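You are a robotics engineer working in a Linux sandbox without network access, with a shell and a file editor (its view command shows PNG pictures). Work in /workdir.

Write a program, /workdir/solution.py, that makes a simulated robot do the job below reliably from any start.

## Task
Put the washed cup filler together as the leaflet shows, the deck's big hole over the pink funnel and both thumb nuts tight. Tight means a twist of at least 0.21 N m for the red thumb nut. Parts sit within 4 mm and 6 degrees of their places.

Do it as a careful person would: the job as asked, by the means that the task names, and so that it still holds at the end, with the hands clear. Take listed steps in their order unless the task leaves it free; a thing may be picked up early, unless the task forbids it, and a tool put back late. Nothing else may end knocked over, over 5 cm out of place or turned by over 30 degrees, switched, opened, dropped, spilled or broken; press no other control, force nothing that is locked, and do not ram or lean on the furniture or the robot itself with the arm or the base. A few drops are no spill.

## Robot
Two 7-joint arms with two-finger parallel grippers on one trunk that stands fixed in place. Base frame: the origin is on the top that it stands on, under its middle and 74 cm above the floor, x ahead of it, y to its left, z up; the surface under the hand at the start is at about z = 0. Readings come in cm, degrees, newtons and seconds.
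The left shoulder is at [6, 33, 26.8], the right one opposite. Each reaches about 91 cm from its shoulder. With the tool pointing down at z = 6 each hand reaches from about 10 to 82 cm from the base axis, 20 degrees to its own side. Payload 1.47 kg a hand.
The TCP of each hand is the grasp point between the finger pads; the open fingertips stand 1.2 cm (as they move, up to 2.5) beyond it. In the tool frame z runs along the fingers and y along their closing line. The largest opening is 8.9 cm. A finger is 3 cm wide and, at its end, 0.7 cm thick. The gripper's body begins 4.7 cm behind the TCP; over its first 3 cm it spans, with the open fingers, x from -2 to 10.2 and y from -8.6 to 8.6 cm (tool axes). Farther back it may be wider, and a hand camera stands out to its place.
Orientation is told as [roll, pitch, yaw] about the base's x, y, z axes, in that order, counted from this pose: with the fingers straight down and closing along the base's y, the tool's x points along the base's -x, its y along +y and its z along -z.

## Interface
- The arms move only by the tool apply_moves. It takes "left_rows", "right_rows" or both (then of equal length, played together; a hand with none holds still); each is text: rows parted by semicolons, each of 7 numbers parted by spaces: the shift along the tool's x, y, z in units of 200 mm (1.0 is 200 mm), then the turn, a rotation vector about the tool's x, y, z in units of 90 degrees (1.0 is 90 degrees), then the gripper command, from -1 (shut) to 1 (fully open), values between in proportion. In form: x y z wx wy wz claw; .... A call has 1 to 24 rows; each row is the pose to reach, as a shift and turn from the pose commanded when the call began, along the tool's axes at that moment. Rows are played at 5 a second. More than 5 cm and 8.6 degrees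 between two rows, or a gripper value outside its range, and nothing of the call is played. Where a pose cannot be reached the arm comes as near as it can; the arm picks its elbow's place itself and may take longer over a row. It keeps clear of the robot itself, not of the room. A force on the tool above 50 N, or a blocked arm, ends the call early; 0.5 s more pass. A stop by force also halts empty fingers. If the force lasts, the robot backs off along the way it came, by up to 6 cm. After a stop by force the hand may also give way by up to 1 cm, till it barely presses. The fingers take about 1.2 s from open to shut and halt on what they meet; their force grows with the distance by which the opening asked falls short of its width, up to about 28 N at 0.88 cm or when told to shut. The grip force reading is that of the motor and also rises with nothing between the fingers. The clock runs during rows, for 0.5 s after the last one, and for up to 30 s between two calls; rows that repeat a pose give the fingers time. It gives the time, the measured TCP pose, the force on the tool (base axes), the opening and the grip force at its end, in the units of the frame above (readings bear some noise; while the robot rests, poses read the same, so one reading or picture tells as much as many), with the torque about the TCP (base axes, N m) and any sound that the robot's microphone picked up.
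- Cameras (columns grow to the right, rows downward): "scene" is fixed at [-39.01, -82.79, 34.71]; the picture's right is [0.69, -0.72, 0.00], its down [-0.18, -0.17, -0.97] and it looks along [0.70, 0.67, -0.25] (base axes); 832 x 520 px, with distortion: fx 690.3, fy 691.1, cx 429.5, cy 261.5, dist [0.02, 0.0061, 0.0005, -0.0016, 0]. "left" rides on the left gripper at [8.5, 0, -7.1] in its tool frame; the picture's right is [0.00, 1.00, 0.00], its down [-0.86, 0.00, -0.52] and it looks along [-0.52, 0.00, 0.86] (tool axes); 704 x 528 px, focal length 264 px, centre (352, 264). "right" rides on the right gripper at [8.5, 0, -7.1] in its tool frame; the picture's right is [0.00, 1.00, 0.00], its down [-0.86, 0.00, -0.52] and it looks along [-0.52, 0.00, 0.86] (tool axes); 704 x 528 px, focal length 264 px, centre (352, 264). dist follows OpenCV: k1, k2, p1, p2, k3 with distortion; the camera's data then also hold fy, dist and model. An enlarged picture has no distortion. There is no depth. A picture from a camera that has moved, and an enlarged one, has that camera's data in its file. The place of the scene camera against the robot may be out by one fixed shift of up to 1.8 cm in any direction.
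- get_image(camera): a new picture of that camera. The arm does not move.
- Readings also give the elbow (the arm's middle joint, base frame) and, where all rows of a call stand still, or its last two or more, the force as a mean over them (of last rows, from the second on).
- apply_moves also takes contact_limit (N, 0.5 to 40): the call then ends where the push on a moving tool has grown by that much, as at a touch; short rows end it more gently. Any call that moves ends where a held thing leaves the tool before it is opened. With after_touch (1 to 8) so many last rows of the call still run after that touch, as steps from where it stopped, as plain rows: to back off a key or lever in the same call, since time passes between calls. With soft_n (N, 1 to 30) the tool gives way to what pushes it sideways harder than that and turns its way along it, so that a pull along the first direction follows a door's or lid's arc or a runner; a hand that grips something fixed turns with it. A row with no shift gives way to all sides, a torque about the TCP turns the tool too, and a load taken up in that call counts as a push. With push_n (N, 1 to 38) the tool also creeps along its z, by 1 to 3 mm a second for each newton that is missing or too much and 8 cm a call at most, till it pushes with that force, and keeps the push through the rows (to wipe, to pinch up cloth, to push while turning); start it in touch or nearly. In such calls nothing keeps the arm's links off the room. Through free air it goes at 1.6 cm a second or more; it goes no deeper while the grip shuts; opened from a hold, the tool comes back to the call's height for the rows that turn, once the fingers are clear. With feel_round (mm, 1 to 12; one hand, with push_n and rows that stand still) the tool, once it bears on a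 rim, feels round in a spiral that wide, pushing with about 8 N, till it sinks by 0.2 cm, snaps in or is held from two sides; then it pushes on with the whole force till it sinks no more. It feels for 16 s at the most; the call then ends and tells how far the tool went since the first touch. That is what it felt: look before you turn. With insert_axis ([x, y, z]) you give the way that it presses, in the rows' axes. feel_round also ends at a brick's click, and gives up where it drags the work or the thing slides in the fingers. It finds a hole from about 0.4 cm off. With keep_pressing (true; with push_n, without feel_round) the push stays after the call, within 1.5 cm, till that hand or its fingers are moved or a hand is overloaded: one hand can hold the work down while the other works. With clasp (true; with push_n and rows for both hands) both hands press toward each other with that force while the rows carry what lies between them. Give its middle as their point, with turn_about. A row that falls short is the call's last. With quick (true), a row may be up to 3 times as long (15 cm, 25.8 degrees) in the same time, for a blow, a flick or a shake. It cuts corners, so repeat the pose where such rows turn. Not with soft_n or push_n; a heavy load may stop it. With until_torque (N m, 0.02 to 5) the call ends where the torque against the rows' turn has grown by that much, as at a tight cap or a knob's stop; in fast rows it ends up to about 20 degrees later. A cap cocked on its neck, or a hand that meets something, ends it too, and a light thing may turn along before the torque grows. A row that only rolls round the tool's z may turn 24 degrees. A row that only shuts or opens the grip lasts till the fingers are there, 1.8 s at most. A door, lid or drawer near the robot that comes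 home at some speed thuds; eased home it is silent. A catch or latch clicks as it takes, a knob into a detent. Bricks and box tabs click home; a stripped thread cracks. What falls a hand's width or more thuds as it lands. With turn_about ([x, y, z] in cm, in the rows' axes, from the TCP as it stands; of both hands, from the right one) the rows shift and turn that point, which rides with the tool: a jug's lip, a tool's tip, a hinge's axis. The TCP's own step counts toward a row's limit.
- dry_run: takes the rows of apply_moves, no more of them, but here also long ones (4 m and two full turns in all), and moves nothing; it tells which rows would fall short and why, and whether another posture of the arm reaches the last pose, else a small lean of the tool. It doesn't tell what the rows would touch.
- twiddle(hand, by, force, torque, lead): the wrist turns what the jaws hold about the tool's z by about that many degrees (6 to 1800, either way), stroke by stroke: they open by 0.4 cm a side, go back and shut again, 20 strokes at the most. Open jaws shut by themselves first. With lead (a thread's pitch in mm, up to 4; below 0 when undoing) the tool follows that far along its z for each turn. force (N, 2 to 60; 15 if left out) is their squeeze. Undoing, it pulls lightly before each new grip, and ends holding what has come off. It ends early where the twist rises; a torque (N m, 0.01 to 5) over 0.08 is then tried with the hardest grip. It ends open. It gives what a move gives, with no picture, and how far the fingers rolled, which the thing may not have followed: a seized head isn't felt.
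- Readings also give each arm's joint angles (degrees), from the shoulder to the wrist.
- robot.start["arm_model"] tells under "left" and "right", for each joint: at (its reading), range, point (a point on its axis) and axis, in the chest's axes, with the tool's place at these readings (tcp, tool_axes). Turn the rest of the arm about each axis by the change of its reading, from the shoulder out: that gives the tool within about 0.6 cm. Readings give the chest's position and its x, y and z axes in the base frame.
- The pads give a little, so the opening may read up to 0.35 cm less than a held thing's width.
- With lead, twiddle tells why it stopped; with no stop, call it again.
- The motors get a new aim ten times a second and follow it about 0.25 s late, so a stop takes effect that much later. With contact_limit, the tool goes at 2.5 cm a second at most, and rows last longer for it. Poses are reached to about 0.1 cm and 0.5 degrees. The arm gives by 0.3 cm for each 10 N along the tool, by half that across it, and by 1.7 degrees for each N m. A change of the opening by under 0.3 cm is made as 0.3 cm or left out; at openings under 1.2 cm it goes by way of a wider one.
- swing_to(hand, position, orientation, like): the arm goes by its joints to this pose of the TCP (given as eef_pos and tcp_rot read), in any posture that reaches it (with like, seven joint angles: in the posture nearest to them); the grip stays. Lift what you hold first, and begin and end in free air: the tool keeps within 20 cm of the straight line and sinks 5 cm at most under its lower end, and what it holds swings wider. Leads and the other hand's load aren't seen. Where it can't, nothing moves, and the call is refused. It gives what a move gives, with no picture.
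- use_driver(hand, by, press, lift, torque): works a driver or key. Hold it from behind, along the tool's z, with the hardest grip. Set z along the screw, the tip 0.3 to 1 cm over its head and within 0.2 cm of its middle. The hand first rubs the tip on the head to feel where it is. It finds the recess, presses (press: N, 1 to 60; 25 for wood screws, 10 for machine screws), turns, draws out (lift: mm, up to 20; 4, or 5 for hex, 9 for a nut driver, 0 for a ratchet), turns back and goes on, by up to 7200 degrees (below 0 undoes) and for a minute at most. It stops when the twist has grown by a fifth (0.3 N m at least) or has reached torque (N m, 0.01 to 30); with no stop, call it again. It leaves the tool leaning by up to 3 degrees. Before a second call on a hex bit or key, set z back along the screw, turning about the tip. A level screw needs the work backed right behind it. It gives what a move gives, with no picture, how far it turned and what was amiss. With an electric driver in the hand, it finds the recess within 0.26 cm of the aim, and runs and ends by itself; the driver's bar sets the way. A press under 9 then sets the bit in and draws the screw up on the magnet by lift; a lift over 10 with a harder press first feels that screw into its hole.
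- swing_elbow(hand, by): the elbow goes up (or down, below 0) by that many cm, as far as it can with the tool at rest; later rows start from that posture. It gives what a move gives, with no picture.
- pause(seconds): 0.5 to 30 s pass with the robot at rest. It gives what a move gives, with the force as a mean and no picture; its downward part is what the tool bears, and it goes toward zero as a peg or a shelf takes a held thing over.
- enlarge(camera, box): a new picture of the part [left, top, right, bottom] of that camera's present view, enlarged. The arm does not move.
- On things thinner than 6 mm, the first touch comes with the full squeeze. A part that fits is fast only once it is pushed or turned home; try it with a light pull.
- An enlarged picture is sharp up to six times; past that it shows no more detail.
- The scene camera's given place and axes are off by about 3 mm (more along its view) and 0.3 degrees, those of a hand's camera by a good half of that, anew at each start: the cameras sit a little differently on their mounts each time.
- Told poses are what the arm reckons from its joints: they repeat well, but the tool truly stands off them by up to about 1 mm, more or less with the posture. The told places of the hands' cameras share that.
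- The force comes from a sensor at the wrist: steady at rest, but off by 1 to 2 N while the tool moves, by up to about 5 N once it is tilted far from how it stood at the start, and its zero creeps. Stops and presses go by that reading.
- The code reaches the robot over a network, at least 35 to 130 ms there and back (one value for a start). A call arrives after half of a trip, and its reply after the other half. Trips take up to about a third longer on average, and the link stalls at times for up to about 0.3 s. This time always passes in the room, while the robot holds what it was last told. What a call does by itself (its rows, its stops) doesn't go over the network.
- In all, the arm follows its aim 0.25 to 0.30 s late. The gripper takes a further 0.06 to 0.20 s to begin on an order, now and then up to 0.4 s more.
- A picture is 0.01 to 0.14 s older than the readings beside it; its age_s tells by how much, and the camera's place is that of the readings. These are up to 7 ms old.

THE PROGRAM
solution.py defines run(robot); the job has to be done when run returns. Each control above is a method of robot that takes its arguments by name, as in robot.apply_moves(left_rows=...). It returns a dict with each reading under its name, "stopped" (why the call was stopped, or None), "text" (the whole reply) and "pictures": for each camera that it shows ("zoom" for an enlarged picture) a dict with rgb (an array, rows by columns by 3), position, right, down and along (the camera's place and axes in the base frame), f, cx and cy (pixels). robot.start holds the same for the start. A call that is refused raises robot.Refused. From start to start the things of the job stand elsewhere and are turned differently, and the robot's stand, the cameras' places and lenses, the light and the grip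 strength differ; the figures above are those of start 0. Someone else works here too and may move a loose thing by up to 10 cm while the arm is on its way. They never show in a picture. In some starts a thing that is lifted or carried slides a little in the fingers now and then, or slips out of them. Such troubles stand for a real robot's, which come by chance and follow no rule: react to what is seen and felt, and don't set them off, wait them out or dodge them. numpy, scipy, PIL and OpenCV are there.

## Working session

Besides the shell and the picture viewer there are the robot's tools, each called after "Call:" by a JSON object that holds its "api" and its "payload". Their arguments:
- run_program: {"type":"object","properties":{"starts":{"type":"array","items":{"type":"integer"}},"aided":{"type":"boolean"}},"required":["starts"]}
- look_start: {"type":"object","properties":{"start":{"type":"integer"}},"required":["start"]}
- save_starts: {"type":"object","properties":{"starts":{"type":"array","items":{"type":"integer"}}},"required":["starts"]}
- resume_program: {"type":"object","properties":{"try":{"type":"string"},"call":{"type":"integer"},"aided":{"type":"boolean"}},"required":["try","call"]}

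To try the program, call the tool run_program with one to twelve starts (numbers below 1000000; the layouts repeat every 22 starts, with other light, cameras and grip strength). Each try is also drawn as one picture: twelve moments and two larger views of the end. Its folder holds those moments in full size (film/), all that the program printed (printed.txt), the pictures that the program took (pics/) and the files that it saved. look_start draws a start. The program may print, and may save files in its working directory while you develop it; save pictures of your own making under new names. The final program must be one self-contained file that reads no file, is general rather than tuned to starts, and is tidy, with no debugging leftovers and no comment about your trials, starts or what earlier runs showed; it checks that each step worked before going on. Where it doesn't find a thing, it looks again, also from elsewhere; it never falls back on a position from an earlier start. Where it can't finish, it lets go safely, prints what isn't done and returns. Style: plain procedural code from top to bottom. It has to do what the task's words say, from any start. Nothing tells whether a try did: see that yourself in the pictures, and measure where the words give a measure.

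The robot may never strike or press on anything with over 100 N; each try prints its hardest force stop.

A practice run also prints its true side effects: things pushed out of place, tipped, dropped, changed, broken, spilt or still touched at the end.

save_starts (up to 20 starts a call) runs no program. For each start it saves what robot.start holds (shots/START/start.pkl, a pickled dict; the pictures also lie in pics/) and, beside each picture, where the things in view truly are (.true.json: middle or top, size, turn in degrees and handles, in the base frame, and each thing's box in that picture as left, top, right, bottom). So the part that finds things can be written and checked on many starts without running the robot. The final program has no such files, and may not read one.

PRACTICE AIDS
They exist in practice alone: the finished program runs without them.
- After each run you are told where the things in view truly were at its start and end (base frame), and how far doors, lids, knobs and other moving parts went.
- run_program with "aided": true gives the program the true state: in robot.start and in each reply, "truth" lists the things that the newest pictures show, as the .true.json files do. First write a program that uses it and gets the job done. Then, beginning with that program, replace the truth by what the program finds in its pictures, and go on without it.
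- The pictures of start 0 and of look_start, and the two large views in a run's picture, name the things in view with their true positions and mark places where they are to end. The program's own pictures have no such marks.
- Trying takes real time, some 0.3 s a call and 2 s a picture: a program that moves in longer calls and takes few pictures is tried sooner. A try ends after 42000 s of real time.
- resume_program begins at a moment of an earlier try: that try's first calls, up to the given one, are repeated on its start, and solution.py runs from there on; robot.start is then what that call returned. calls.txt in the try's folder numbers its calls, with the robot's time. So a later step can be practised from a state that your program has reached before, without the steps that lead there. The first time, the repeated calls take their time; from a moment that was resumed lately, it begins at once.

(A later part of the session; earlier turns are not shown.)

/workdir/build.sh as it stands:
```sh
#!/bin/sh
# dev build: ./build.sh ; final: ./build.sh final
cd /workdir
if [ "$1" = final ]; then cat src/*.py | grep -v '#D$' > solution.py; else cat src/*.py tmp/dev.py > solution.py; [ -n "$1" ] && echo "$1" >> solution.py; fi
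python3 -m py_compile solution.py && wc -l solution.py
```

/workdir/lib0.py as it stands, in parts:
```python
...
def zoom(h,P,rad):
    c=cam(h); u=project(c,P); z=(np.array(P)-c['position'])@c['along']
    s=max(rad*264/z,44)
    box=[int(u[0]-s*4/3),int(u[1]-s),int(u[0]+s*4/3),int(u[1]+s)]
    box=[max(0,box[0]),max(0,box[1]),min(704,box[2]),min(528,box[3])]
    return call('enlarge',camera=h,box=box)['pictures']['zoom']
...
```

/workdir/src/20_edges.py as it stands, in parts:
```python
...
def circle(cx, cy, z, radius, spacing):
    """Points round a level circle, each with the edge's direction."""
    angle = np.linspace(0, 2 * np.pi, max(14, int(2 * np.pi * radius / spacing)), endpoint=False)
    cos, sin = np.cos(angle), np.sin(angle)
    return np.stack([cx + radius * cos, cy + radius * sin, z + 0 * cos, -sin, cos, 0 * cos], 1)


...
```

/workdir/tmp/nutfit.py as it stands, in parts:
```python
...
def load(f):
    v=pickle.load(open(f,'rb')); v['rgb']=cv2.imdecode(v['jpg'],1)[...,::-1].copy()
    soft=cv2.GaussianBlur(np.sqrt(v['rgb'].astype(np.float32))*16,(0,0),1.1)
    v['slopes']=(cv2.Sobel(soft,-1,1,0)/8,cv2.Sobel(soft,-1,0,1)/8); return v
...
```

```bash
cd /workdir && grep -v '#D$' src/20_edges.py; ./build.sh final; python3 tmp/lint.py; awk 'length>120' solution.py | head
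```

```text
# ---------------------------------------------------------------- a part's edges, as a camera sees them

def inside(shape, points, slack=0.012):
    """Which points, given in the shape's own frame, lie within its material."""
    x, y, z = points[..., 0], points[..., 1], points[..., 2]
    filled = np.zeros(x.shape, bool)
    for cx, cy, outline in shape['solids']:
        radius = np.interp(z, outline[:, 1], outline[:, 0], left=0, right=0)
        filled |= np.hypot(x - cx, y - cy) < radius - slack
    for corners, outline in shape['slabs']:
        inset = np.interp(z, outline[:, 1], outline[:, 0], left=np.inf, right=np.inf)
        within = np.ones(x.shape, bool)
        for a, b in zip(corners, np.roll(corners, -1, 0)):
            along = (b - a) / np.linalg.norm(b - a)
            within &= along[0] * (y - a[1]) - along[1] * (x - a[0]) > inset + slack
        filled |= within
    for cx, cy, outline in shape['holes']:
        radius = np.interp(z, outline[:, 1], outline[:, 0], left=-1, right=-1)
        filled &= np.hypot(x - cx, y - cy) > radius + slack
    return filled


def segment(a, b, spacing):
    """Points along a straight edge, each with the edge's direction."""
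    a, b = np.array(a, float), np.array(b, float)
    length = np.linalg.norm(b - a)
    count = max(3, int(length / spacing))
    share = ((np.arange(count) + 0.5) / count)[:, None]
    return np.hstack([a + (b - a) * share, np.tile((b - a) / length, (count, 1))])


def circle(cx, cy, z, radius, spacing):
    """Points round a level circle, each with the edge's direction."""
    angle = np.linspace(0, 2 * np.pi, max(14, int(2 * np.pi * radius / spacing)), endpoint=False)
    cos, sin = np.cos(angle), np.sin(angle)
    return np.stack([cx + radius * cos, cy + radius * sin, z + 0 * cos, -sin, cos, 0 * cos], 1)


def all_edges(shape, eye):
    """Every rim of the shape, and the flanks of its round pieces as seen from the eye."""
    spacing = shape['spacing']
    edges = []
    for cx, cy, outline in shape['solids'] + shape['holes']:
        edges += [circle(cx, cy, z, radius, spacing) for radius, z in outline]
    for cx, cy, outline in shape['solids']:
        away = math.hypot(eye[0] - cx, eye[1] - cy)
        toward = math.atan2(eye[1] - cy, eye[0] - cx)
        for (r0, z0), (r1, z1) in zip(outline[:-1], outline[1:]):
            at_eye = r0 + (r1 - r0) * (eye[2] - z0) / (z1 - z0)
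            if z1 - z0 > 1.0 and abs(at_eye) < 0.9 * away:
                for side in (-1, 1):
                    a = toward + side * math.acos(at_eye / away)
                    edges.append(segment([cx + r0 * math.cos(a), cy + r0 * math.sin(a), z0],
                                         [cx + r1 * math.cos(a), cy + r1 * math.sin(a), z1], spacing))
    for corners, outline in shape['slabs']:
        for inset, z in outline:
            rim = corners - inset * np.sign(corners)
            edges += [segment([*a, z], [*b, z], spacing) for a, b in zip(rim, np.roll(rim, -1, 0))]
    return np.vstack(edges)


def crossing(box, points, eye):
    """From which share of the way to the eye, and up to which, each point's ray runs within the box."""
    with np.errstate(divide='ignore', invalid='ignore'):
        shares = (box[:, None] - points) / (eye - points)
    return np.maximum(np.nanmax(shares.min(0), 1), 0), np.minimum(np.nanmin(shares.max(0), 1), 1)


def hidden(part, points, eye):
    """Which points the part hides from the eye."""
    back = inverse(part['pose'])
    points, eye = moved(back, points), moved(back, eye)
    first, last = crossing(BOUNDS[part['kind']], points, eye)
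    hit = last > first
    if hit.any():
        ray = eye - points[hit]
        length = np.linalg.norm(ray, axis=1)
        farther = np.arange(0.4, ((last - first)[hit] * length).max(), THIN_WALLS.get(part['kind'], 0.35))
        steps = np.concatenate([[0.04, 0.08, 0.15, 0.25], farther])
        shares = first[hit, None] + steps / length[:, None]
        hit[hit] = inside(SHAPES[part['kind']], points[hit, None] + ray[:, None] * shares[..., None]).any(1)
    return hit


def bounds(shape):
    points = all_edges(shape, [0, 0, 0])[:, :3]
    return np.array([points.min(0), points.max(0)])


def outer_points(shape):
    """Points spread over the shape's rims, flanks and upper faces."""
    points = np.vstack([all_edges(shape, eye)[:, :3] for eye in ([99, 0, 0], [0, 99, 0])])
    (x0, y0, _), (x1, y1, _) = bounds(shape)
    grid = np.mgrid[x0:x1:0.9, y0:y1:0.9, 0.55:1:0.2].reshape(3, -1).T
    points = np.vstack([points, grid[inside(shape, grid) & ~inside(shape, grid + [0, 0, 0.2])]])
    return points[np.unique(np.rint(points / 0.7), axis=0, return_index=True)[1]]


def filling(shape):
    """Points spread through the shape's material."""
    points = np.random.default_rng(0).uniform(*bounds(shape), (3000, 3))
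    return points[inside(shape, points, 0.06)][:40]


BOUNDS = {kind: bounds(SHAPES[kind]) for kind in SHAPES}
OUTLINES = {kind: outer_points(SHAPES[kind]) for kind in SHAPES}
FILLINGS = {kind: filling(SHAPES[kind]) for kind in SHAPES}


def rims(part):
    return moved(part['pose'], all_edges(SHAPES[part['kind']], [0, 0, 0])[:, :3])


def underside(part):
    return rims(part)[:, 2].min()


def middle_of(part):
    return moved(part['pose'], BOUNDS[part['kind']].mean(0))


def is_wide(kind):
    return BOUNDS[kind][1, 1] > 5


FULL_OPENING = 8.89
WRIST_HEIGHT = 24.7


def fingertip(width):
    """How far the fingertips stand beyond the TCP at that opening."""
    return math.sqrt(5.5 ** 2 - (width / 2 - 0.9) ** 2) - 3.0


def gripper_boxes(width):
    """The gripper at that opening, as boxes in the tool's frame. The last is the camera."""
    tip, half = fingertip(width), width / 2
    boxes = []
    for low, high, out in ((1.2, 0, 0.75), (4, 1.2, 1.5), (5.2, 4, 2.6), (6.4, 5.2, 3.8), (9, 6.4, 5)):
        out = min(half + out, 8.6)
        boxes.append([(-1.5, half, tip - low), (1.5, out, tip - high)])
        boxes.append([(-1.5, -out, tip - low), (1.5, -half, tip - high)])
    boxes += [[(-2, -5.2, -16), (3.6, 5.2, -4.8)], [(-5.7, -3, -12), (-2, 3, -7.7)], [(3.6, -2, -14), (8, 2, -10)],
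              [(7.3, -2.5, -12), (10.2, 2.5, -5.5)]]
    return np.array(boxes, float)


def hand_corners(width):
    """The outer corners of the gripper's upper part at that opening, and of the wrist, in the tool's frame."""
    boxes = gripper_boxes(width)[4:]
    wrist = [(6, 6, -WRIST_HEIGHT), (-6, 6, -WRIST_HEIGHT)]
    corners = np.vstack([boxes[:, 1], np.c_[boxes[:, 0, 0], boxes[:, 1, 1:]], wrist])
    return np.vstack([corners, corners * [1, -1, 1]])


def project(view, points):
    """Pixels and depths of points in the base frame."""
    local = (points - view['camera'][:3, 3]) @ view['camera'][:3, :3]
    depth = np.maximum(local[..., 2], 0.1)
    return view['centre'] + view['f'] * local[..., :2] / depth[..., None], depth


def in_sight(view, points):
    """Which points lie in the picture and are not behind the gripper."""
    pixels = project(view, points)[0]
    seen = ((pixels > 3) & (pixels < np.array(view['rgb'].shape[1::-1]) - 3)).all(1)
    back = inverse(view['tool'])
    for box in gripper_boxes(view['width'])[:-1]:
        first, last = crossing(box, moved(back, points), moved(back, view['camera'][:3, 3]))
        seen &= last < first + 0.02
    return seen


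def seen_edges(view, part, others=()):
    """The part's edge points, in its own frame, that the view should show."""
    eye = view['camera'][:3, 3]
    edges = all_edges(SHAPES[part['kind']], moved(inverse(part['pose']), eye))
    edges = edges[in_sight(view, moved(part['pose'], edges[:, :3]))]
    for thing in [part, *others]:
        edges = edges[~hidden(thing, moved(part['pose'], edges[:, :3]), eye)]
    return edges


1773 solution.py
unused global run
triple blank [] "e hands away, %s.' % trouble)\n"
def spacing []
Counter({'aim': 43, 'load': 20, 'parts': 16, 'shoulder': 9, 'opening': 9, 'step': 9, 'parked': 5, 'lost': 5, 'frame lost': 4, 'harmless': 4, 'far edge': 3, 'camera error': 3, 'mount': 3, 'calibrated': 3, 'robot': 2, 'readings': 2, 'f': 2, 'surveys': 2, 'surveyed for': 2})
```

```bash
cd /workdir && ./build.sh final && python3 tmp/lint.py | head -3; grep -nE "note\(|show\(|open\(|pickle|#D|truth|INJECT|sleep" solution.py | head; md5sum solution.py; cp solution.py old/solution_final_v5.py; ls runs | tail -3
```

```text
1773 solution.py
unused global run
triple blank [] "e hands away, %s.' % trouble)\n"
def spacing []
897:def in_the_open(view, part, others):
905:    shown = moved(part['pose'], FILLINGS[part['kind']])[in_the_open(view, part, state['parts'])]
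915:             if not room_is_taken(part) and in_the_open(view, part, state['parts']).mean() > 0.3]
1284:        if near and whole and in_the_open(view, part, other_parts(part)).mean() > 0.7:
2b4703611cb3c933f69d3d5be4bbc5bc  solution.py
040_start69
040_start70
040_start71
```

Call:
{"api": "run_program", "payload": {"starts": [72]}}

```text
start 72: the program ran to its end; ended at 897 s after 467 calls; force stops 0; side effects: none; picture: runs/041_start72/film.png
truly, at the start (base frame, cm): filler frame middle [29.4, -33.0, 9.9], turned -90.0 degrees; filler funnel middle [48.8, 4.6, 2.6], turned -70.0 degrees; filler leg middle [13.5, 7.1, 7.2], turned -110.0 degrees; filler leg middle [17.6, 5.6, 7.2], turned -110.0 degrees; filler leg middle [21.8, 4.1, 7.2], turned -110.0 degrees; filler deck middle [21.9, -11.6, 1.3], turned -46.0 degrees; cup wheel middle [43.0, -11.0, 1.1], turned -78.0 degrees; portion tube middle [12.2, -44.0, 1.4], turned -68.0 degrees; portion tube middle [20.6, -49.8, 1.4], turned -72.0 degrees; portion tube middle [14.2, -62.5, 1.4], turned -98.0 degrees; portion tube middle [27.2, -48.0, 1.4], turned -87.0 degrees; portion tube middle [27.7, -54.4, 1.4], turned -90.0 degrees; portion tube middle [26.7, -64.6, 1.4], turned -93.0 degrees; cover wheel middle [41.0, -52.6, 1.0], turned -65.0 degrees; hopper bridge middle [26.3, -71.6, 0.5], turned -94.0 degrees; filler hopper middle [42.4, -69.6, 4.9], turned -98.0 degrees
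truly, at the end (base frame, cm): filler frame middle [29.4, -32.9, 9.9], turned -90.0 degrees; filler funnel middle [22.6, -33.0, 9.6], turned 149.0 degrees; filler leg middle [24.8, -38.3, 7.0], turned 151.0 degrees; filler leg middle [34.1, -32.9, 7.0], turned -129.0 degrees; filler deck middle [27.8, -33.0, 13.8], turned -90.0 degrees; cup wheel middle [27.8, -32.9, 14.2], turned -89.0 degrees; portion tube middle [30.4, -37.4, 14.6], turned 17.0 degrees; portion tube middle [25.2, -37.5, 14.6], turned -43.0 degrees; portion tube middle [30.4, -28.3, 14.6], turned 60.0 degrees; portion tube middle [22.6, -33.0, 14.6], turned -26.0 degrees; portion tube middle [25.2, -28.5, 14.6], turned -28.0 degrees; portion tube middle [33.0, -32.9, 14.6], turned 0.0 degrees; cover wheel middle [27.9, -32.9, 16.3], turned -29.0 degrees; hopper bridge middle [33.0, -33.0, 18.0], turned -90.0 degrees; filler hopper middle [33.0, -32.9, 21.2], turned -48.0 degrees; red thumb nut middle [38.2, -32.9, 19.2], turned -23.0 degrees
```

Call:
{"api": "run_program", "payload": {"starts": [12,13,14,15,16,17,18,19,20,21]}}

```text
start 12: the program ran to its end; ended at 988 s after 455 calls; force stops 0; side effects: none; picture: runs/042_start12/film.png
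truly, at the start (base frame, cm): filler frame middle [26.8, -12.9, 9.9], turned -90.0 degrees; filler funnel middle [58.5, 17.0, 2.6], turned -88.0 degrees; filler leg middle [14.8, 23.0, 7.2], turned -71.0 degrees; filler leg middle [18.9, 24.4, 7.2], turned -71.0 degrees; filler leg middle [23.1, 25.8, 7.2], turned -71.0 degrees; filler deck middle [24.3, 8.5, 1.3], turned -50.0 degrees; cup wheel middle [43.0, 9.0, 1.1], turned -78.0 degrees; portion tube middle [19.1, -28.1, 1.4], turned -87.0 degrees; portion tube middle [21.5, -34.3, 1.4], turned -93.0 degrees; portion tube middle [27.0, -27.7, 1.4], turned -92.0 degrees; portion tube middle [27.7, -34.4, 1.4], turned -90.0 degrees; portion tube middle [24.0, -40.8, 1.4], turned -79.0 degrees; cover wheel middle [41.0, -32.6, 1.0], turned -65.0 degrees; hopper bridge middle [22.0, -50.5, 0.5], turned -93.0 degrees; filler hopper middle [39.9, -49.4, 4.9], turned -89.0 degrees; red thumb nut middle [31.5, 24.0, 0.8], turned 60.0 degrees
truly, at the end (base frame, cm): filler frame middle [26.8, -12.9, 9.9], turned -90.0 degrees; filler funnel middle [20.0, -12.9, 9.6], turned -170.0 degrees; filler leg middle [22.1, -18.3, 7.0], turned -91.0 degrees; filler leg middle [22.1, -7.6, 7.0], turned -11.0 degrees; filler leg middle [31.4, -12.9, 7.0], turned 119.0 degrees; filler deck middle [25.2, -12.9, 13.8], turned -89.0 degrees; cup wheel middle [25.2, -12.9, 14.2], turned -89.0 degrees; portion tube middle [22.6, -17.5, 14.6], turned 33.0 degrees; portion tube middle [19.9, -13.0, 14.6], turned -22.0 degrees; portion tube middle [27.9, -17.4, 14.6], turned -53.0 degrees; portion tube middle [27.7, -8.5, 14.6], turned 28.0 degrees; portion tube middle [30.3, -12.9, 14.6], turned -43.0 degrees; portion tube middle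 [22.6, -8.4, 14.6], turned -27.0 degrees; cover wheel middle [25.2, -12.8, 16.3], turned -30.0 degrees; hopper bridge middle [30.4, -12.8, 18.0], turned -90.0 degrees; filler hopper middle [30.4, -12.8, 21.2], turned -28.0 degrees

start 13: the program ran to its end; ended at 992 s after 481 calls; force stops 0; side effects: none; picture: runs/042_start13/film.png
truly, at the start (base frame, cm): filler frame middle [29.4, -23.0, 9.9], turned -90.0 degrees; filler funnel middle [56.5, 3.8, 2.6], turned -73.0 degrees; filler leg middle [19.5, 14.1, 7.2], turned -78.0 degrees; filler leg middle [23.8, 15.1, 7.2], turned -78.0 degrees; filler leg middle [28.1, 16.0, 7.2], turned -78.0 degrees; filler deck middle [24.3, -1.5, 1.3], turned -50.0 degrees; cup wheel middle [43.1, -0.5, 1.1], turned -85.0 degrees; portion tube middle [19.3, -35.5, 1.4], turned -87.0 degrees; portion tube middle [18.3, -45.7, 1.4], turned -83.0 degrees; portion tube middle [10.5, -50.8, 1.4], turned -107.0 degrees; portion tube middle [25.8, -38.5, 1.4], turned -93.0 degrees; portion tube middle [27.2, -45.0, 1.4], turned -88.0 degrees; portion tube middle [23.2, -52.4, 1.4], turned -64.0 degrees; cover wheel middle [41.0, -42.6, 1.0], turned -65.0 degrees; hopper bridge middle [25.1, -62.3, 0.5], turned -95.0 degrees; filler hopper middle [43.6, -59.2, 4.9], turned -94.0 degrees
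truly, at the end (base frame, cm): filler frame middle [29.4, -23.0, 9.9], turned -90.0 degrees; filler funnel middle [22.5, -23.0, 9.6], turned -153.0 degrees; filler leg middle [24.7, -28.4, 7.0], turned -137.0 degrees; filler leg middle [24.7, -17.6, 7.0], turned -17.0 degrees; filler leg middle [34.0, -23.0, 7.0], turned -98.0 degrees; filler deck middle [27.8, -23.0, 13.8], turned -90.0 degrees; cup wheel middle [27.7, -23.0, 14.2], turned -89.0 degrees; portion tube middle [30.4, -27.5, 14.6], turned -7.0 degrees; portion tube middle [25.1, -27.5, 14.6], turned 38.0 degrees; portion tube middle [22.5, -23.1, 14.6], turned 37.0 degrees; portion tube middle [25.0, -18.5, 14.6], turned -61.0 degrees; portion tube middle [30.2, -18.4, 14.6], turned -76.0 degrees; portion tube middle [32.9, -22.9, 14.6], turned 17.0 degrees; cover wheel middle [27.7, -22.9, 16.3], turned -29.0 degrees; hopper bridge middle [33.0, -22.9, 18.0], turned -90.0 degrees; filler hopper middle [32.9, -22.9, 21.2], turned -30.0 degrees
Step 17: the hopper slipped out of the fingers.

start 14: the program ran to its end; ended at 987 s after 496 calls; force stops 0; side effects: none; picture: runs/042_start14/film.png
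truly, at the start (base frame, cm): filler frame middle [29.4, -33.0, 9.9], turned -90.0 degrees; filler funnel middle [49.3, 2.2, 2.6], turned -92.0 degrees; filler leg middle [13.1, 4.0, 7.2], turned -78.0 degrees; filler leg middle [17.4, 5.0, 7.2], turned -78.0 degrees; filler leg middle [21.7, 5.9, 7.2], turned -78.0 degrees; filler deck middle [24.3, -11.5, 1.3], turned -50.0 degrees; cup wheel middle [43.0, -12.2, 1.1], turned -78.0 degrees; portion tube middle [13.5, -45.8, 1.4], turned -82.0 degrees; portion tube middle [14.9, -53.5, 1.4], turned -75.0 degrees; portion tube middle [20.8, -60.3, 1.4], turned -103.0 degrees; portion tube middle [24.2, -46.7, 1.4], turned -87.0 degrees; portion tube middle [26.0, -53.4, 1.4], turned -90.0 degrees; portion tube middle [27.1, -59.6, 1.4], turned -82.0 degrees; cover wheel middle [41.0, -52.6, 1.0], turned -65.0 degrees; hopper bridge middle [19.6, -69.5, 0.5], turned -84.0 degrees; filler hopper middle [45.7, -69.5, 4.9], turned -95.0 degrees
truly, at the end (base frame, cm): filler frame middle [29.5, -32.9, 9.9], turned -89.0 degrees; filler funnel middle [22.8, -33.0, 9.6], turned 158.0 degrees; filler leg middle [24.9, -38.3, 7.0], turned -177.0 degrees; filler leg middle [24.8, -27.6, 7.0], turned -36.0 degrees; filler leg middle [34.1, -32.8, 7.0], turned -126.0 degrees; filler deck middle [27.9, -32.9, 13.8], turned -89.0 degrees; cup wheel middle [27.9, -33.0, 14.2], turned -89.0 degrees; portion tube middle [30.5, -37.5, 14.6], turned -13.0 degrees; portion tube middle [25.4, -37.6, 14.6], turned -55.0 degrees; portion tube middle [30.4, -28.5, 14.6], turned -81.0 degrees; portion tube middle [22.7, -33.1, 14.6], turned -30.0 degrees; portion tube middle [25.2, -28.6, 14.6], turned -28.0 degrees; portion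 tube middle [33.1, -33.0, 14.6], turned -39.0 degrees; cover wheel middle [27.9, -32.9, 16.3], turned -29.0 degrees; hopper bridge middle [33.2, -32.9, 18.0], turned -89.0 degrees; filler hopper middle [33.2, -32.9, 21.2], turned -53.0 degrees
Step 10: the tube is no longer where it was seen.

start 15: the program ran to its end; ended at 965 s after 481 calls; force stops 0; side effects: none; picture: runs/042_start15/film.png
truly, at the start (base frame, cm): filler frame middle [29.4, -13.0, 9.9], turned -90.0 degrees; filler funnel middle [46.2, 23.6, 2.6], turned -84.0 degrees; filler leg middle [14.8, 26.6, 7.2], turned -101.0 degrees; filler leg middle [19.1, 25.8, 7.2], turned -101.0 degrees; filler leg middle [23.5, 25.0, 7.2], turned -101.0 degrees; filler deck middle [24.3, 8.5, 1.3], turned -50.0 degrees; cup wheel middle [43.0, 9.0, 1.1], turned -78.0 degrees; portion tube middle [18.2, -34.5, 1.4], turned -119.0 degrees; portion tube middle [18.9, -43.8, 1.4], turned -84.0 degrees; portion tube middle [20.0, -25.8, 1.4], turned -98.0 degrees; portion tube middle [26.8, -31.8, 1.4], turned -97.0 degrees; portion tube middle [30.2, -46.1, 1.4], turned -91.0 degrees; cover wheel middle [41.0, -32.6, 1.0], turned -65.0 degrees; hopper bridge middle [17.9, -51.8, 0.5], turned -84.0 degrees; filler hopper middle [43.3, -50.3, 4.9], turned -88.0 degrees; red thumb nut middle [29.3, 25.2, 0.8], turned 84.0 degrees
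truly, at the end (base frame, cm): filler frame middle [29.4, -13.0, 9.9], turned -90.0 degrees; filler funnel middle [22.6, -13.0, 9.6], turned -140.0 degrees; filler leg middle [24.7, -18.4, 7.0], turned -131.0 degrees; filler leg middle [33.9, -13.0, 7.0], turned 129.0 degrees; filler deck middle [27.8, -13.0, 13.8], turned -90.0 degrees; cup wheel middle [27.8, -13.1, 14.2], turned -90.0 degrees; portion tube middle [25.2, -17.6, 14.6], turned -90.0 degrees; portion tube middle [30.5, -17.5, 14.6], turned -88.0 degrees; portion tube middle [25.3, -8.6, 14.6], turned -30.0 degrees; portion tube middle [22.5, -13.1, 14.6], turned -16.0 degrees; portion tube middle [30.3, -8.5, 14.6], turned -8.0 degrees; portion tube middle [33.0, -13.0, 14.6], turned -29.0 degrees; cover wheel middle [27.9, -13.0, 16.3], turned -29.0 degrees; hopper bridge middle [33.1, -13.0, 18.0], turned -90.0 degrees; filler hopper middle [33.2, -13.0, 21.2], turned -28.0 degrees; red thumb nut middle [38.2, -13.0, 19.2], turned 29.0 degrees
Step 1: the fingers missed the funnel.

start 16: the program ran to its end; ended at 1002 s after 547 calls; force stops 0; side effects: none; picture: runs/042_start16/film.png
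truly, at the start (base frame, cm): filler frame middle [29.4, -23.0, 9.9], turned -90.0 degrees; filler funnel middle [46.4, 13.6, 2.6], turned -82.0 degrees; filler leg middle [13.2, 17.9, 7.2], turned -126.0 degrees; filler leg middle [16.8, 15.3, 7.2], turned -126.0 degrees; filler leg middle [20.3, 12.7, 7.2], turned -126.0 degrees; filler deck middle [24.3, -1.5, 1.3], turned -50.0 degrees; cup wheel middle [43.0, -1.0, 1.1], turned -78.0 degrees; portion tube middle [17.3, -36.6, 1.4], turned -122.0 degrees; portion tube middle [16.5, -45.2, 1.4], turned -69.0 degrees; portion tube middle [7.6, -45.9, 1.4], turned -119.0 degrees; portion tube middle [27.1, -36.2, 1.4], turned -81.0 degrees; portion tube middle [26.8, -43.8, 1.4], turned -104.0 degrees; portion tube middle [24.1, -53.9, 1.4], turned -101.0 degrees; cover wheel middle [41.0, -42.6, 1.0], turned -65.0 degrees; hopper bridge middle [23.5, -62.9, 0.5], turned -89.0 degrees; filler hopper middle [41.9, -59.7, 4.9], turned -99.0 degrees
truly, at the end (base frame, cm): filler frame middle [29.4, -23.0, 9.9], turned -90.0 degrees; filler funnel middle [22.8, -23.0, 9.6], turned -121.0 degrees; filler leg middle [24.8, -28.4, 7.0], turned -156.0 degrees; filler leg middle [24.7, -17.6, 7.0], turned -26.0 degrees; filler leg middle [34.0, -23.0, 7.0], turned -146.0 degrees; filler deck middle [27.9, -23.0, 13.8], turned -90.0 degrees; cup wheel middle [27.9, -22.9, 14.2], turned -90.0 degrees; portion tube middle [30.5, -27.4, 14.6], turned -72.0 degrees; portion tube middle [22.7, -23.0, 14.6], turned 23.0 degrees; portion tube middle [25.3, -27.4, 14.6], turned 57.0 degrees; portion tube middle [25.3, -18.4, 14.6], turned -20.0 degrees; portion tube middle [30.5, -18.3, 14.6], turned -54.0 degrees; portion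 tube middle [33.2, -22.9, 14.6], turned -34.0 degrees; cover wheel middle [27.9, -22.9, 16.3], turned -30.0 degrees; hopper bridge middle [33.1, -22.9, 18.0], turned -90.0 degrees; filler hopper middle [33.1, -23.0, 21.2], turned -39.0 degrees

start 17: the program ran to its end; ended at 1050 s after 570 calls; force stops 0; side effects: none; picture: runs/042_start17/film.png
truly, at the start (base frame, cm): filler frame middle [29.4, -23.0, 9.9], turned -90.0 degrees; filler funnel middle [46.0, 17.7, 2.6], turned -84.0 degrees; filler leg middle [21.8, 14.2, 7.2], turned -69.0 degrees; filler leg middle [25.9, 15.8, 7.2], turned -69.0 degrees; filler leg middle [30.0, 17.4, 7.2], turned -69.0 degrees; filler deck middle [24.3, -1.5, 1.3], turned -50.0 degrees; cup wheel middle [42.9, -0.3, 1.1], turned -85.0 degrees; portion tube middle [17.3, -37.1, 1.4], turned -102.0 degrees; portion tube middle [13.9, -44.7, 1.4], turned -105.0 degrees; portion tube middle [21.1, -46.5, 1.4], turned -94.0 degrees; portion tube middle [26.5, -37.5, 1.4], turned -64.0 degrees; portion tube middle [27.7, -44.4, 1.4], turned -90.0 degrees; portion tube middle [27.4, -51.1, 1.4], turned -88.0 degrees; cover wheel middle [41.0, -42.6, 1.0], turned -65.0 degrees; hopper bridge middle [22.4, -60.1, 0.5], turned -103.0 degrees; filler hopper middle [41.4, -59.3, 4.9], turned -88.0 degrees
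truly, at the end (base frame, cm): filler frame middle [29.4, -23.0, 9.9], turned -90.0 degrees; filler funnel middle [22.7, -22.9, 9.6], turned -135.0 degrees; filler leg middle [24.8, -28.3, 7.0], turned -129.0 degrees; filler leg middle [24.7, -17.5, 7.0], turned -9.0 degrees; filler leg middle [34.1, -23.0, 7.0], turned -129.0 degrees; filler deck middle [27.8, -22.9, 13.8], turned -90.0 degrees; cup wheel middle [27.9, -22.9, 14.2], turned -90.0 degrees; portion tube middle [30.4, -27.4, 14.6], turned -51.0 degrees; portion tube middle [25.3, -27.3, 14.6], turned 47.0 degrees; portion tube middle [22.7, -22.8, 14.6], turned -28.0 degrees; portion tube middle [25.2, -18.4, 14.6], turned -5.0 degrees; portion tube middle [30.5, -18.4, 14.6], turned -37.0 degrees; portion tube middle [33.1, -22.9, 14.6], turned -19.0 degrees; cover wheel middle [27.9, -22.9, 16.3], turned -30.0 degrees; hopper bridge middle [33.1, -22.9, 18.0], turned -90.0 degrees; filler hopper middle [33.2, -22.9, 21.2], turned -28.0 degrees
Step 1: the left arm did not get where it was sent (out of reach).
Step 1: the left arm did not get where it was sent (out of reach).
Step 1: something near the funnel has been moved.
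Step 5: the deck is no longer where it was seen.

start 18: the program ran to its end; ended at 956 s after 452 calls; force stops 0; side effects: none; picture: runs/042_start18/film.png
truly, at the start (base frame, cm): filler frame middle [29.4, -13.0, 9.9], turned -90.0 degrees; filler funnel middle [46.4, 25.9, 2.6], turned -79.0 degrees; filler leg middle [17.7, 24.9, 7.2], turned -65.0 degrees; filler leg middle [21.7, 26.8, 7.2], turned -65.0 degrees; filler leg middle [25.7, 28.7, 7.2], turned -65.0 degrees; filler deck middle [22.0, 8.4, 1.3], turned -48.0 degrees; cup wheel middle [43.0, 9.0, 1.1], turned -78.0 degrees; portion tube middle [9.8, -20.1, 1.4], turned -78.0 degrees; portion tube middle [17.4, -30.7, 1.4], turned -104.0 degrees; portion tube middle [17.7, -38.1, 1.4], turned -66.0 degrees; portion tube middle [25.1, -27.1, 1.4], turned -66.0 degrees; portion tube middle [25.4, -35.4, 1.4], turned -74.0 degrees; portion tube middle [27.1, -46.1, 1.4], turned -76.0 degrees; cover wheel middle [41.0, -32.6, 1.0], turned -65.0 degrees; hopper bridge middle [15.6, -50.2, 0.5], turned -105.0 degrees; filler hopper middle [48.0, -50.5, 4.9], turned -85.0 degrees
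truly, at the end (base frame, cm): filler frame middle [29.4, -13.0, 9.9], turned -90.0 degrees; filler funnel middle [22.5, -13.0, 9.6], turned -140.0 degrees; filler leg middle [24.8, -18.4, 7.0], turned -95.0 degrees; filler leg middle [24.7, -7.7, 7.0], turned -45.0 degrees; filler leg middle [34.1, -13.0, 7.0], turned 127.0 degrees; filler deck middle [27.8, -13.0, 13.8], turned -90.0 degrees; cup wheel middle [27.7, -13.0, 14.2], turned -90.0 degrees; portion tube middle [22.5, -13.0, 14.6], turned -110.0 degrees; portion tube middle [30.3, -17.4, 14.6], turned -92.0 degrees; portion tube middle [25.1, -17.6, 14.6], turned 54.0 degrees; portion tube middle [30.3, -8.6, 14.6], turned 74.0 degrees; portion tube middle [25.0, -8.6, 14.6], turned -86.0 degrees; portion tube middle [32.9, -13.0, 14.6], turned -28.0 degrees; cover wheel middle [27.8, -13.0, 16.3], turned -30.0 degrees; hopper bridge middle [33.0, -12.9, 18.0], turned -90.0 degrees; filler hopper middle [33.0, -12.9, 21.2], turned -24.0 degrees

start 19: the program ran to its end; ended at 1022 s after 470 calls; force stops 0; side effects: none; picture: runs/042_start19/film.png
truly, at the start (base frame, cm): filler frame middle [34.4, -13.0, 9.9], turned -90.0 degrees; filler funnel middle [46.5, 25.9, 2.6], turned -59.0 degrees; filler leg middle [23.9, 29.0, 7.2], turned -130.0 degrees; filler leg middle [27.2, 26.2, 7.2], turned -130.0 degrees; filler leg middle [30.6, 23.4, 7.2], turned -130.0 degrees; filler deck middle [23.9, 8.3, 1.3], turned -43.0 degrees; cup wheel middle [45.5, 9.1, 1.1], turned -85.0 degrees; portion tube middle [14.8, -17.2, 1.4], turned -64.0 degrees; portion tube middle [20.6, -31.2, 1.4], turned -124.0 degrees; portion tube middle [17.3, -41.6, 1.4], turned -74.0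 degrees; portion tube middle [30.0, -27.9, 1.4], turned -92.0 degrees; portion tube middle [28.9, -34.4, 1.4], turned -97.0 degrees; portion tube middle [31.1, -41.7, 1.4], turned -120.0 degrees; cover wheel middle [46.0, -32.6, 1.0], turned -65.0 degrees; hopper bridge middle [34.0, -50.5, 0.5], turned -100.0 degrees; filler hopper middle [48.4, -50.0, 4.9], turned -86.0 degrees
truly, at the end (base frame, cm): filler frame middle [34.4, -12.9, 9.9], turned -90.0 degrees; filler funnel middle [27.6, -12.9, 9.6], turned -109.0 degrees; filler leg middle [29.7, -18.3, 7.0], turned -179.0 degrees; filler leg middle [29.8, -7.5, 7.0], turned 180.0 degrees; filler leg middle [39.0, -12.9, 7.0], turned 120.0 degrees; filler deck middle [32.8, -13.0, 13.8], turned -90.0 degrees; cup wheel middle [32.8, -12.9, 14.2], turned -89.0 degrees; portion tube middle [27.5, -13.0, 14.6], turned -84.0 degrees; portion tube middle [30.2, -17.5, 14.6], turned -52.0 degrees; portion tube middle [35.5, -17.4, 14.6], turned -15.0 degrees; portion tube middle [35.3, -8.3, 14.6], turned -69.0 degrees; portion tube middle [30.0, -8.4, 14.6], turned -46.0 degrees; portion tube middle [38.0, -12.8, 14.6], turned -49.0 degrees; cover wheel middle [32.8, -13.0, 16.3], turned -29.0 degrees; hopper bridge middle [38.0, -12.9, 18.0], turned -90.0 degrees; filler hopper middle [38.0, -12.8, 21.2], turned -34.0 degrees
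Step 6: the left arm did not get where it was sent (stopped in row 5 (left hand): the held thing left the tool; the commanded pose is now the measured one).

start 20: the program ran to its end; ended at 1097 s after 546 calls; force stops 0; side effects: none; picture: runs/042_start20/film.png
truly, at the start (base frame, cm): filler frame middle [34.4, -13.0, 9.9], turned -90.0 degrees; filler funnel middle [51.3, 26.0, 2.6], turned -88.0 degrees; filler leg middle [25.9, 23.7, 7.2], turned -84.0 degrees; filler leg middle [30.3, 24.1, 7.2], turned -84.0 degrees; filler leg middle [34.7, 24.6, 7.2], turned -84.0 degrees; filler deck middle [19.2, 8.2, 1.3], turned -22.0 degrees; cup wheel middle [48.0, 9.0, 1.1], turned -78.0 degrees; portion tube middle [17.4, -25.9, 1.4], turned -103.0 degrees; portion tube middle [26.2, -26.5, 1.4], turned -107.0 degrees; portion tube middle [24.2, -41.7, 1.4], turned -115.0 degrees; portion tube middle [32.7, -27.0, 1.4], turned -90.0 degrees; portion tube middle [31.0, -35.9, 1.4], turned -89.0 degrees; portion tube middle [31.4, -43.0, 1.4], turned -85.0 degrees; cover wheel middle [46.0, -32.6, 1.0], turned -65.0 degrees; hopper bridge middle [26.2, -51.9, 0.5], turned -104.0 degrees; filler hopper middle [49.3, -49.8, 4.9], turned -103.0 degrees
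truly, at the end (base frame, cm): filler frame middle [34.4, -13.0, 9.9], turned -90.0 degrees; filler funnel middle [27.5, -13.1, 9.6], turned -138.0 degrees; filler leg middle [29.7, -18.4, 7.0], turned -125.0 degrees; filler leg middle [29.8, -7.7, 7.0], turned -14.0 degrees; filler leg middle [39.0, -13.1, 7.0], turned 130.0 degrees; filler deck middle [32.8, -13.1, 13.8], turned -90.0 degrees; cup wheel middle [32.8, -13.1, 14.2], turned -90.0 degrees; portion tube middle [35.3, -17.7, 14.6], turned -86.0 degrees; portion tube middle [27.6, -13.2, 14.6], turned 174.0 degrees; portion tube middle [30.2, -17.7, 14.6], turned -54.0 degrees; portion tube middle [35.4, -8.7, 14.6], turned 39.0 degrees; portion tube middle [30.2, -8.5, 14.6], turned -19.0 degrees; portion tube middle [37.9, -13.2, 14.6], turned -35.0 degrees; cover wheel middle [32.8, -13.1, 16.3], turned -31.0 degrees; hopper bridge middle [38.1, -13.1, 18.0], turned -90.0 degrees; filler hopper middle [38.0, -13.1, 21.2], turned -50.0 degrees
Step 2: the left arm did not get where it was sent (stopped in row 23 (left hand): the held thing left the tool; the commanded pose is now the measured one).
Step 7: the tube is no longer where it was seen.
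Step 11: the tube does not sit in its place.

start 21: the program ran to its end; ended at 1100 s after 551 calls; force stops 0; side effects: none; picture: runs/042_start21/film.png
truly, at the start (base frame, cm): filler frame middle [29.4, -13.0, 9.9], turned -90.0 degrees; filler funnel middle [49.1, 23.6, 2.6], turned -57.0 degrees; filler leg middle [15.0, 23.7, 7.2], turned -96.0 degrees; filler leg middle [19.4, 23.3, 7.2], turned -96.0 degrees; filler leg middle [23.8, 22.8, 7.2], turned -96.0 degrees; filler deck middle [24.3, 8.5, 1.3], turned -50.0 degrees; cup wheel middle [43.0, 9.0, 1.1], turned -78.0 degrees; portion tube middle [13.9, -21.3, 1.4], turned -76.0 degrees; portion tube middle [17.7, -31.7, 1.4], turned -73.0 degrees; portion tube middle [12.1, -43.2, 1.4], turned -121.0 degrees; portion tube middle [26.1, -26.7, 1.4], turned -108.0 degrees; portion tube middle [25.9, -33.8, 1.4], turned -69.0 degrees; portion tube middle [22.6, -41.1, 1.4], turned -72.0 degrees; cover wheel middle [41.0, -32.6, 1.0], turned -65.0 degrees; hopper bridge middle [24.5, -51.2, 0.5], turned -108.0 degrees; filler hopper middle [47.0, -49.9, 4.9], turned -80.0 degrees
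truly, at the end (base frame, cm): filler frame middle [29.4, -13.0, 9.9], turned -90.0 degrees; filler funnel middle [22.6, -13.1, 9.6], turned -64.0 degrees; filler leg middle [24.7, -18.4, 7.0], turned -116.0 degrees; filler leg middle [34.0, -13.0, 7.0], turned 124.0 degrees; filler deck middle [27.8, -13.0, 13.8], turned -90.0 degrees; cup wheel middle [27.9, -13.1, 14.2], turned -90.0 degrees; portion tube middle [22.7, -13.1, 14.6], turned -119.0 degrees; portion tube middle [25.2, -17.6, 14.6], turned -134.0 degrees; portion tube middle [30.5, -17.5, 14.6], turned -40.0 degrees; portion tube middle [33.0, -13.0, 14.6], turned -83.0 degrees; portion tube middle [25.3, -8.6, 14.6], turned -32.0 degrees; cover wheel middle [27.8, -12.9, 16.3], turned 30.0 degrees; hopper bridge middle [33.1, -13.0, 18.0], turned -90.0 degrees; filler hopper middle [33.1, -12.9, 21.2], turned -15.0 degrees; red thumb nut middle [38.2, -13.0, 19.2], turned 47.0 degrees; red thumb nut middle [27.8, -13.0, 19.2], turned 22.0 degrees
Step 1: the left arm did not get where it was sent (stopped in row 2 (left hand): the held thing left the tool; the commanded pose is now the measured one).
Step 16: the left arm did not get where it was sent (stopped in row 8 (left hand): the held thing left the tool; the commanded pose is now the measured one).
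```

```bash
cd /workdir && ls runs/042_start21 && ls runs/042_start21/pics | tail -8 && cat tmp/mont.py && grep -n twiddle runs/042_start21/calls.txt | cut -c1-260 | tail -8
```

```text
calls.txt
film
film.png
pics
printed.txt
solution.py
597_zoom.json
597_zoom.png
598_zoom.json
598_zoom.png
601_zoom.json
601_zoom.png
606_zoom.json
606_zoom.png
import sys, cv2, numpy as np
def mont(files,out,cols,scale=1.0):
    ims=[cv2.imread(f) for f in files]
    h=max(i.shape[0] for i in ims); w=max(i.shape[1] for i in ims)
    rows=(len(ims)+cols-1)//cols
    M=np.zeros((rows*h,cols*w,3),np.uint8)
    for k,i in enumerate(ims):
        M[(k//cols)*h:(k//cols)*h+i.shape[0],(k%cols)*w:(k%cols)*w+i.shape[1]]=i
    if scale!=1: M=cv2.resize(M,None,fx=scale,fy=scale,interpolation=cv2.INTER_AREA)
    cv2.imwrite(out,M)
if __name__=='__main__':
    mont(sys.argv[4:],sys.argv[1],int(sys.argv[2]),float(sys.argv[3]))
466:466 741.0 s twiddle
467:467 802.7 s twiddle
468:468 839.0 s twiddle
521:521 964.1 s twiddle
522:522 1024.5 s twiddle
523:523 1058.3 s twiddle
```

```bash
cd /workdir && tail -26 runs/042_start21/calls.txt | tr '\n' ';' ; echo; F=""; for s in 12 13 14 15 16 17 18 19 20 21; do F="$F $(ls runs/042_start$s/pics/*zoom.png | tail -3 | head -1)"; echo $s $(grep -c twiddle runs/042_start$s/calls.txt) $(ls runs/042_start$s/pics | grep -v zoom | grep png | tail -3 | tr '\n' ' '); done; python3 tmp/mont.py tmp/m.png 4 0.55 $F
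```

```text
526 1060.7 s enlarge;527 1067.0 s apply_moves;528 1068.4 s apply_moves;529 1068.5 s dry_run;530 1071.6 s apply_moves;531 1071.7 s enlarge;532 1073.1 s apply_moves;533 1073.2 s enlarge;534 1074.5 s apply_moves;535 1076.1 s apply_moves;536 1077.5 s apply_moves;537 1079.1 s apply_moves;538 1080.5 s apply_moves;539 1080.6 s dry_run;540 1084.4 s apply_moves;541 1084.5 s enlarge;542 1085.0 s enlarge;543 1087.4 s apply_moves;544 1088.5 s apply_moves;545 1088.5 s enlarge;546 1089.7 s apply_moves;547 1092.9 s apply_moves;548 1094.4 s apply_moves;549 1095.8 s apply_moves;550 1095.9 s enlarge;551 1099.5 s apply_moves;
12 6 000_left.png 000_right.png 000_scene.png
13 6 000_left.png 000_right.png 000_scene.png
14 6 000_left.png 000_right.png 000_scene.png
15 6 000_left.png 000_right.png 000_scene.png
16 6 000_left.png 000_right.png 000_scene.png
17 6 000_left.png 000_right.png 000_scene.png
18 6 000_left.png 000_right.png 000_scene.png
19 6 000_left.png 000_right.png 000_scene.png
20 6 000_left.png 000_right.png 000_scene.png
21 6 000_left.png 000_right.png 000_scene.png
```

View /workdir/tmp/m.png

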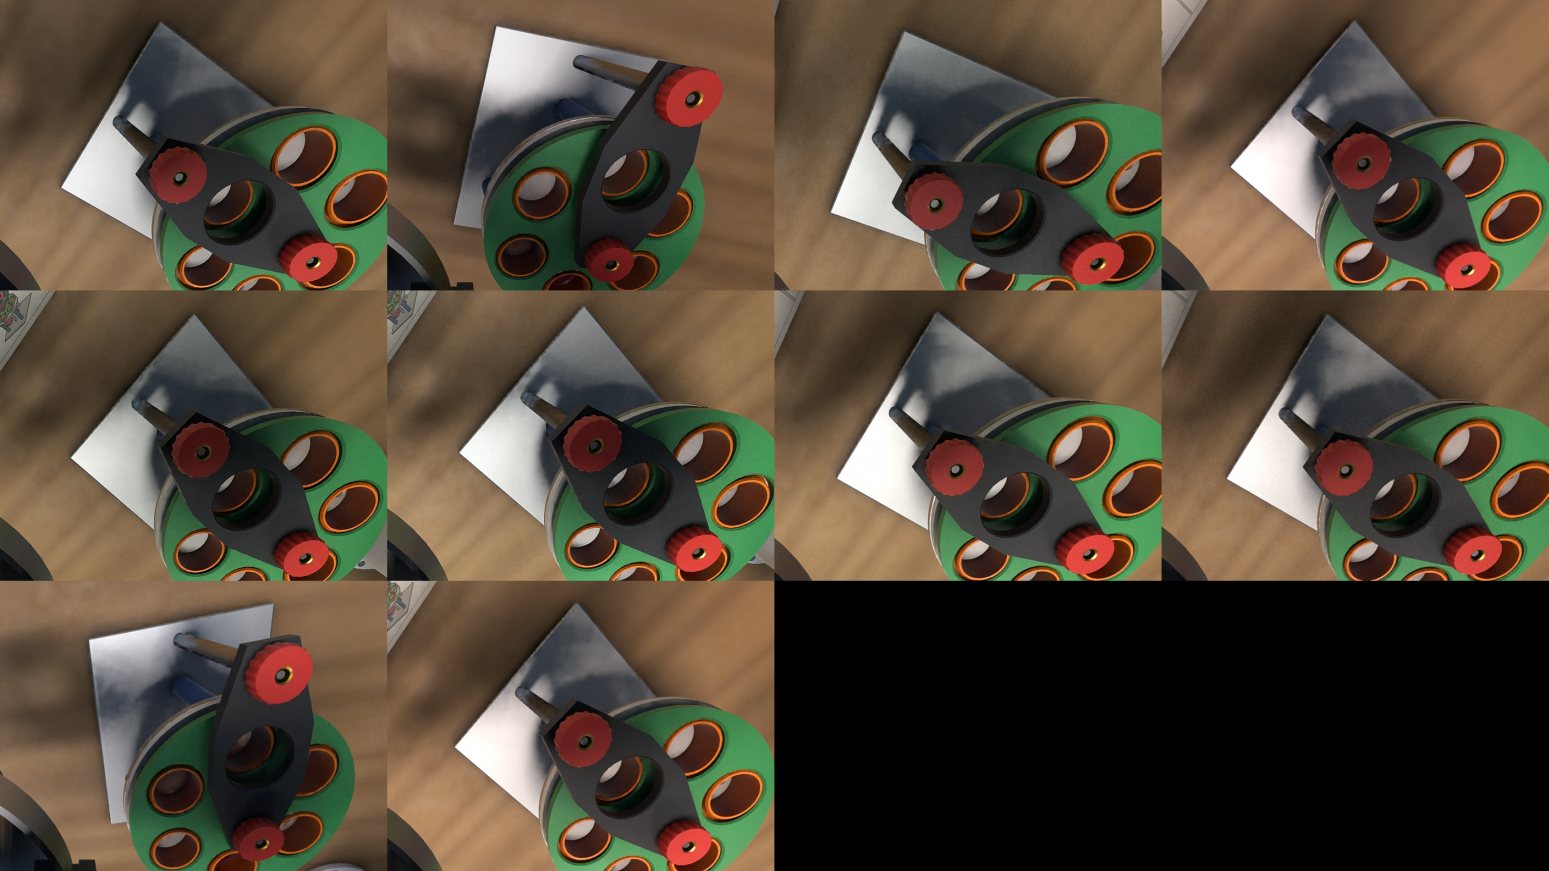

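```bash
cd /workdir && cat > tmp/chk.py <<'EOF'
import json, glob, cv2, numpy as np
def cams(s):
    for f in sorted(glob.glob('runs/042_start%d/pics/*zoom.json' % s)):
        yield f[:-4] + 'png', json.load(open(f))
def proj(c, p):
    c = c.get('camera', c) if isinstance(c.get('camera'), dict) else c
    d = np.array(p) - c['position']; z = d @ c['along']
    return np.array([c['cx'] + c['f'] * (d @ c['right']) / z, c['cy'] + c['f'] * (d @ c['down']) / z]), z
f, c = next(cams(21)); print(c)
out = []
for s, p, hue in ((15, (24.7, -7.6, 4), 112), (21, (24.7, -7.6, 4), 112), (21, (30.4 + 1.77, -8.5, 16.0), 10)):
    last = None
    for f, c in cams(s):
        u, z = proj(c, p)
        if z > 3 and 10 < u[0] < 694 and 10 < u[1] < 518:
            im = cv2.imread(f); h = cv2.cvtColor(im, cv2.COLOR_BGR2HSV)[int(u[1]), int(u[0])]
            if abs(int(h[0]) - hue) < 8 and h[1] > (150 if hue == 10 else 80): last = f, im, u
    f, im, u = last; print(s, f)
    cv2.circle(im, (int(u[0]), int(u[1])), 14, (0, 255, 255), 2); out.append(cv2.resize(im, (528, 396)))
cv2.imwrite('tmp/m.png', np.hstack(out))
EOF
python3 tmp/chk.py; F=""; for s in 12 13 14 15 16 17 18 19 20 21; do F="$F runs/042_start$s/film/11_*.png"; done; python3 - <<'EOF'
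import cv2, glob, numpy as np
out=[]
for d in ['runs/040_start66']+['runs/042_start%d'%s for s in range(12,22)]:
    best=None
    for f in sorted(glob.glob(d+'/pics/*.png'))[:70]:
        if 'scene' in f: continue
        im=cv2.imread(f); h=cv2.cvtColor(im,cv2.COLOR_BGR2HSV)
        g=cv2.cvtColor(im,cv2.COLOR_BGR2GRAY)
        ink=cv2.morphologyEx(g,cv2.MORPH_BLACKHAT,np.ones((5,5)))>22
        paper=cv2.blur(np.float32((h[...,1]<75)&(h[...,2]>110)),(15,15))>0.45
        m=ink&paper
        if best is None or m.sum()>best[0]: best=(m.sum(),f,im,m)
    n,f,im,m=best; print(f,n)
    out.append(cv2.resize(im,(480,360),interpolation=cv2.INTER_AREA))
out.append(out[0]*0)
cv2.imwrite('tmp/m2.png',np.vstack([np.hstack(out[k:k+4]) for k in (0,4,8)]))
EOF
```

```text
{'position': [54.53, -31.48, 48.99], 'right': [0.175, -0.9845, 0.0029], 'down': [-0.8426, -0.1483, 0.5176], 'along': [-0.5092, -0.093, -0.8556], 'f': 263.5, 'cx': 352.0, 'cy': 264.0, 'age_s': 0.114}
15 runs/042_start15/pics/513_zoom.png
21 runs/042_start21/pics/586_zoom.png
21 runs/042_start21/pics/555_zoom.png
runs/040_start66/pics/000_right.png 9194
runs/042_start12/pics/008_zoom.png 9887
runs/042_start13/pics/006_zoom.png 8552
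runs/042_start14/pics/000_left.png 12373
runs/042_start15/pics/000_left.png 10757
runs/042_start16/pics/007_zoom.png 11039
runs/042_start17/pics/000_left.png 11146
runs/042_start18/pics/104_zoom.png 9399
runs/042_start19/pics/105_zoom.png 8398
runs/042_start20/pics/000_left.png 7793
runs/042_start21/pics/000_left.png 13659
```

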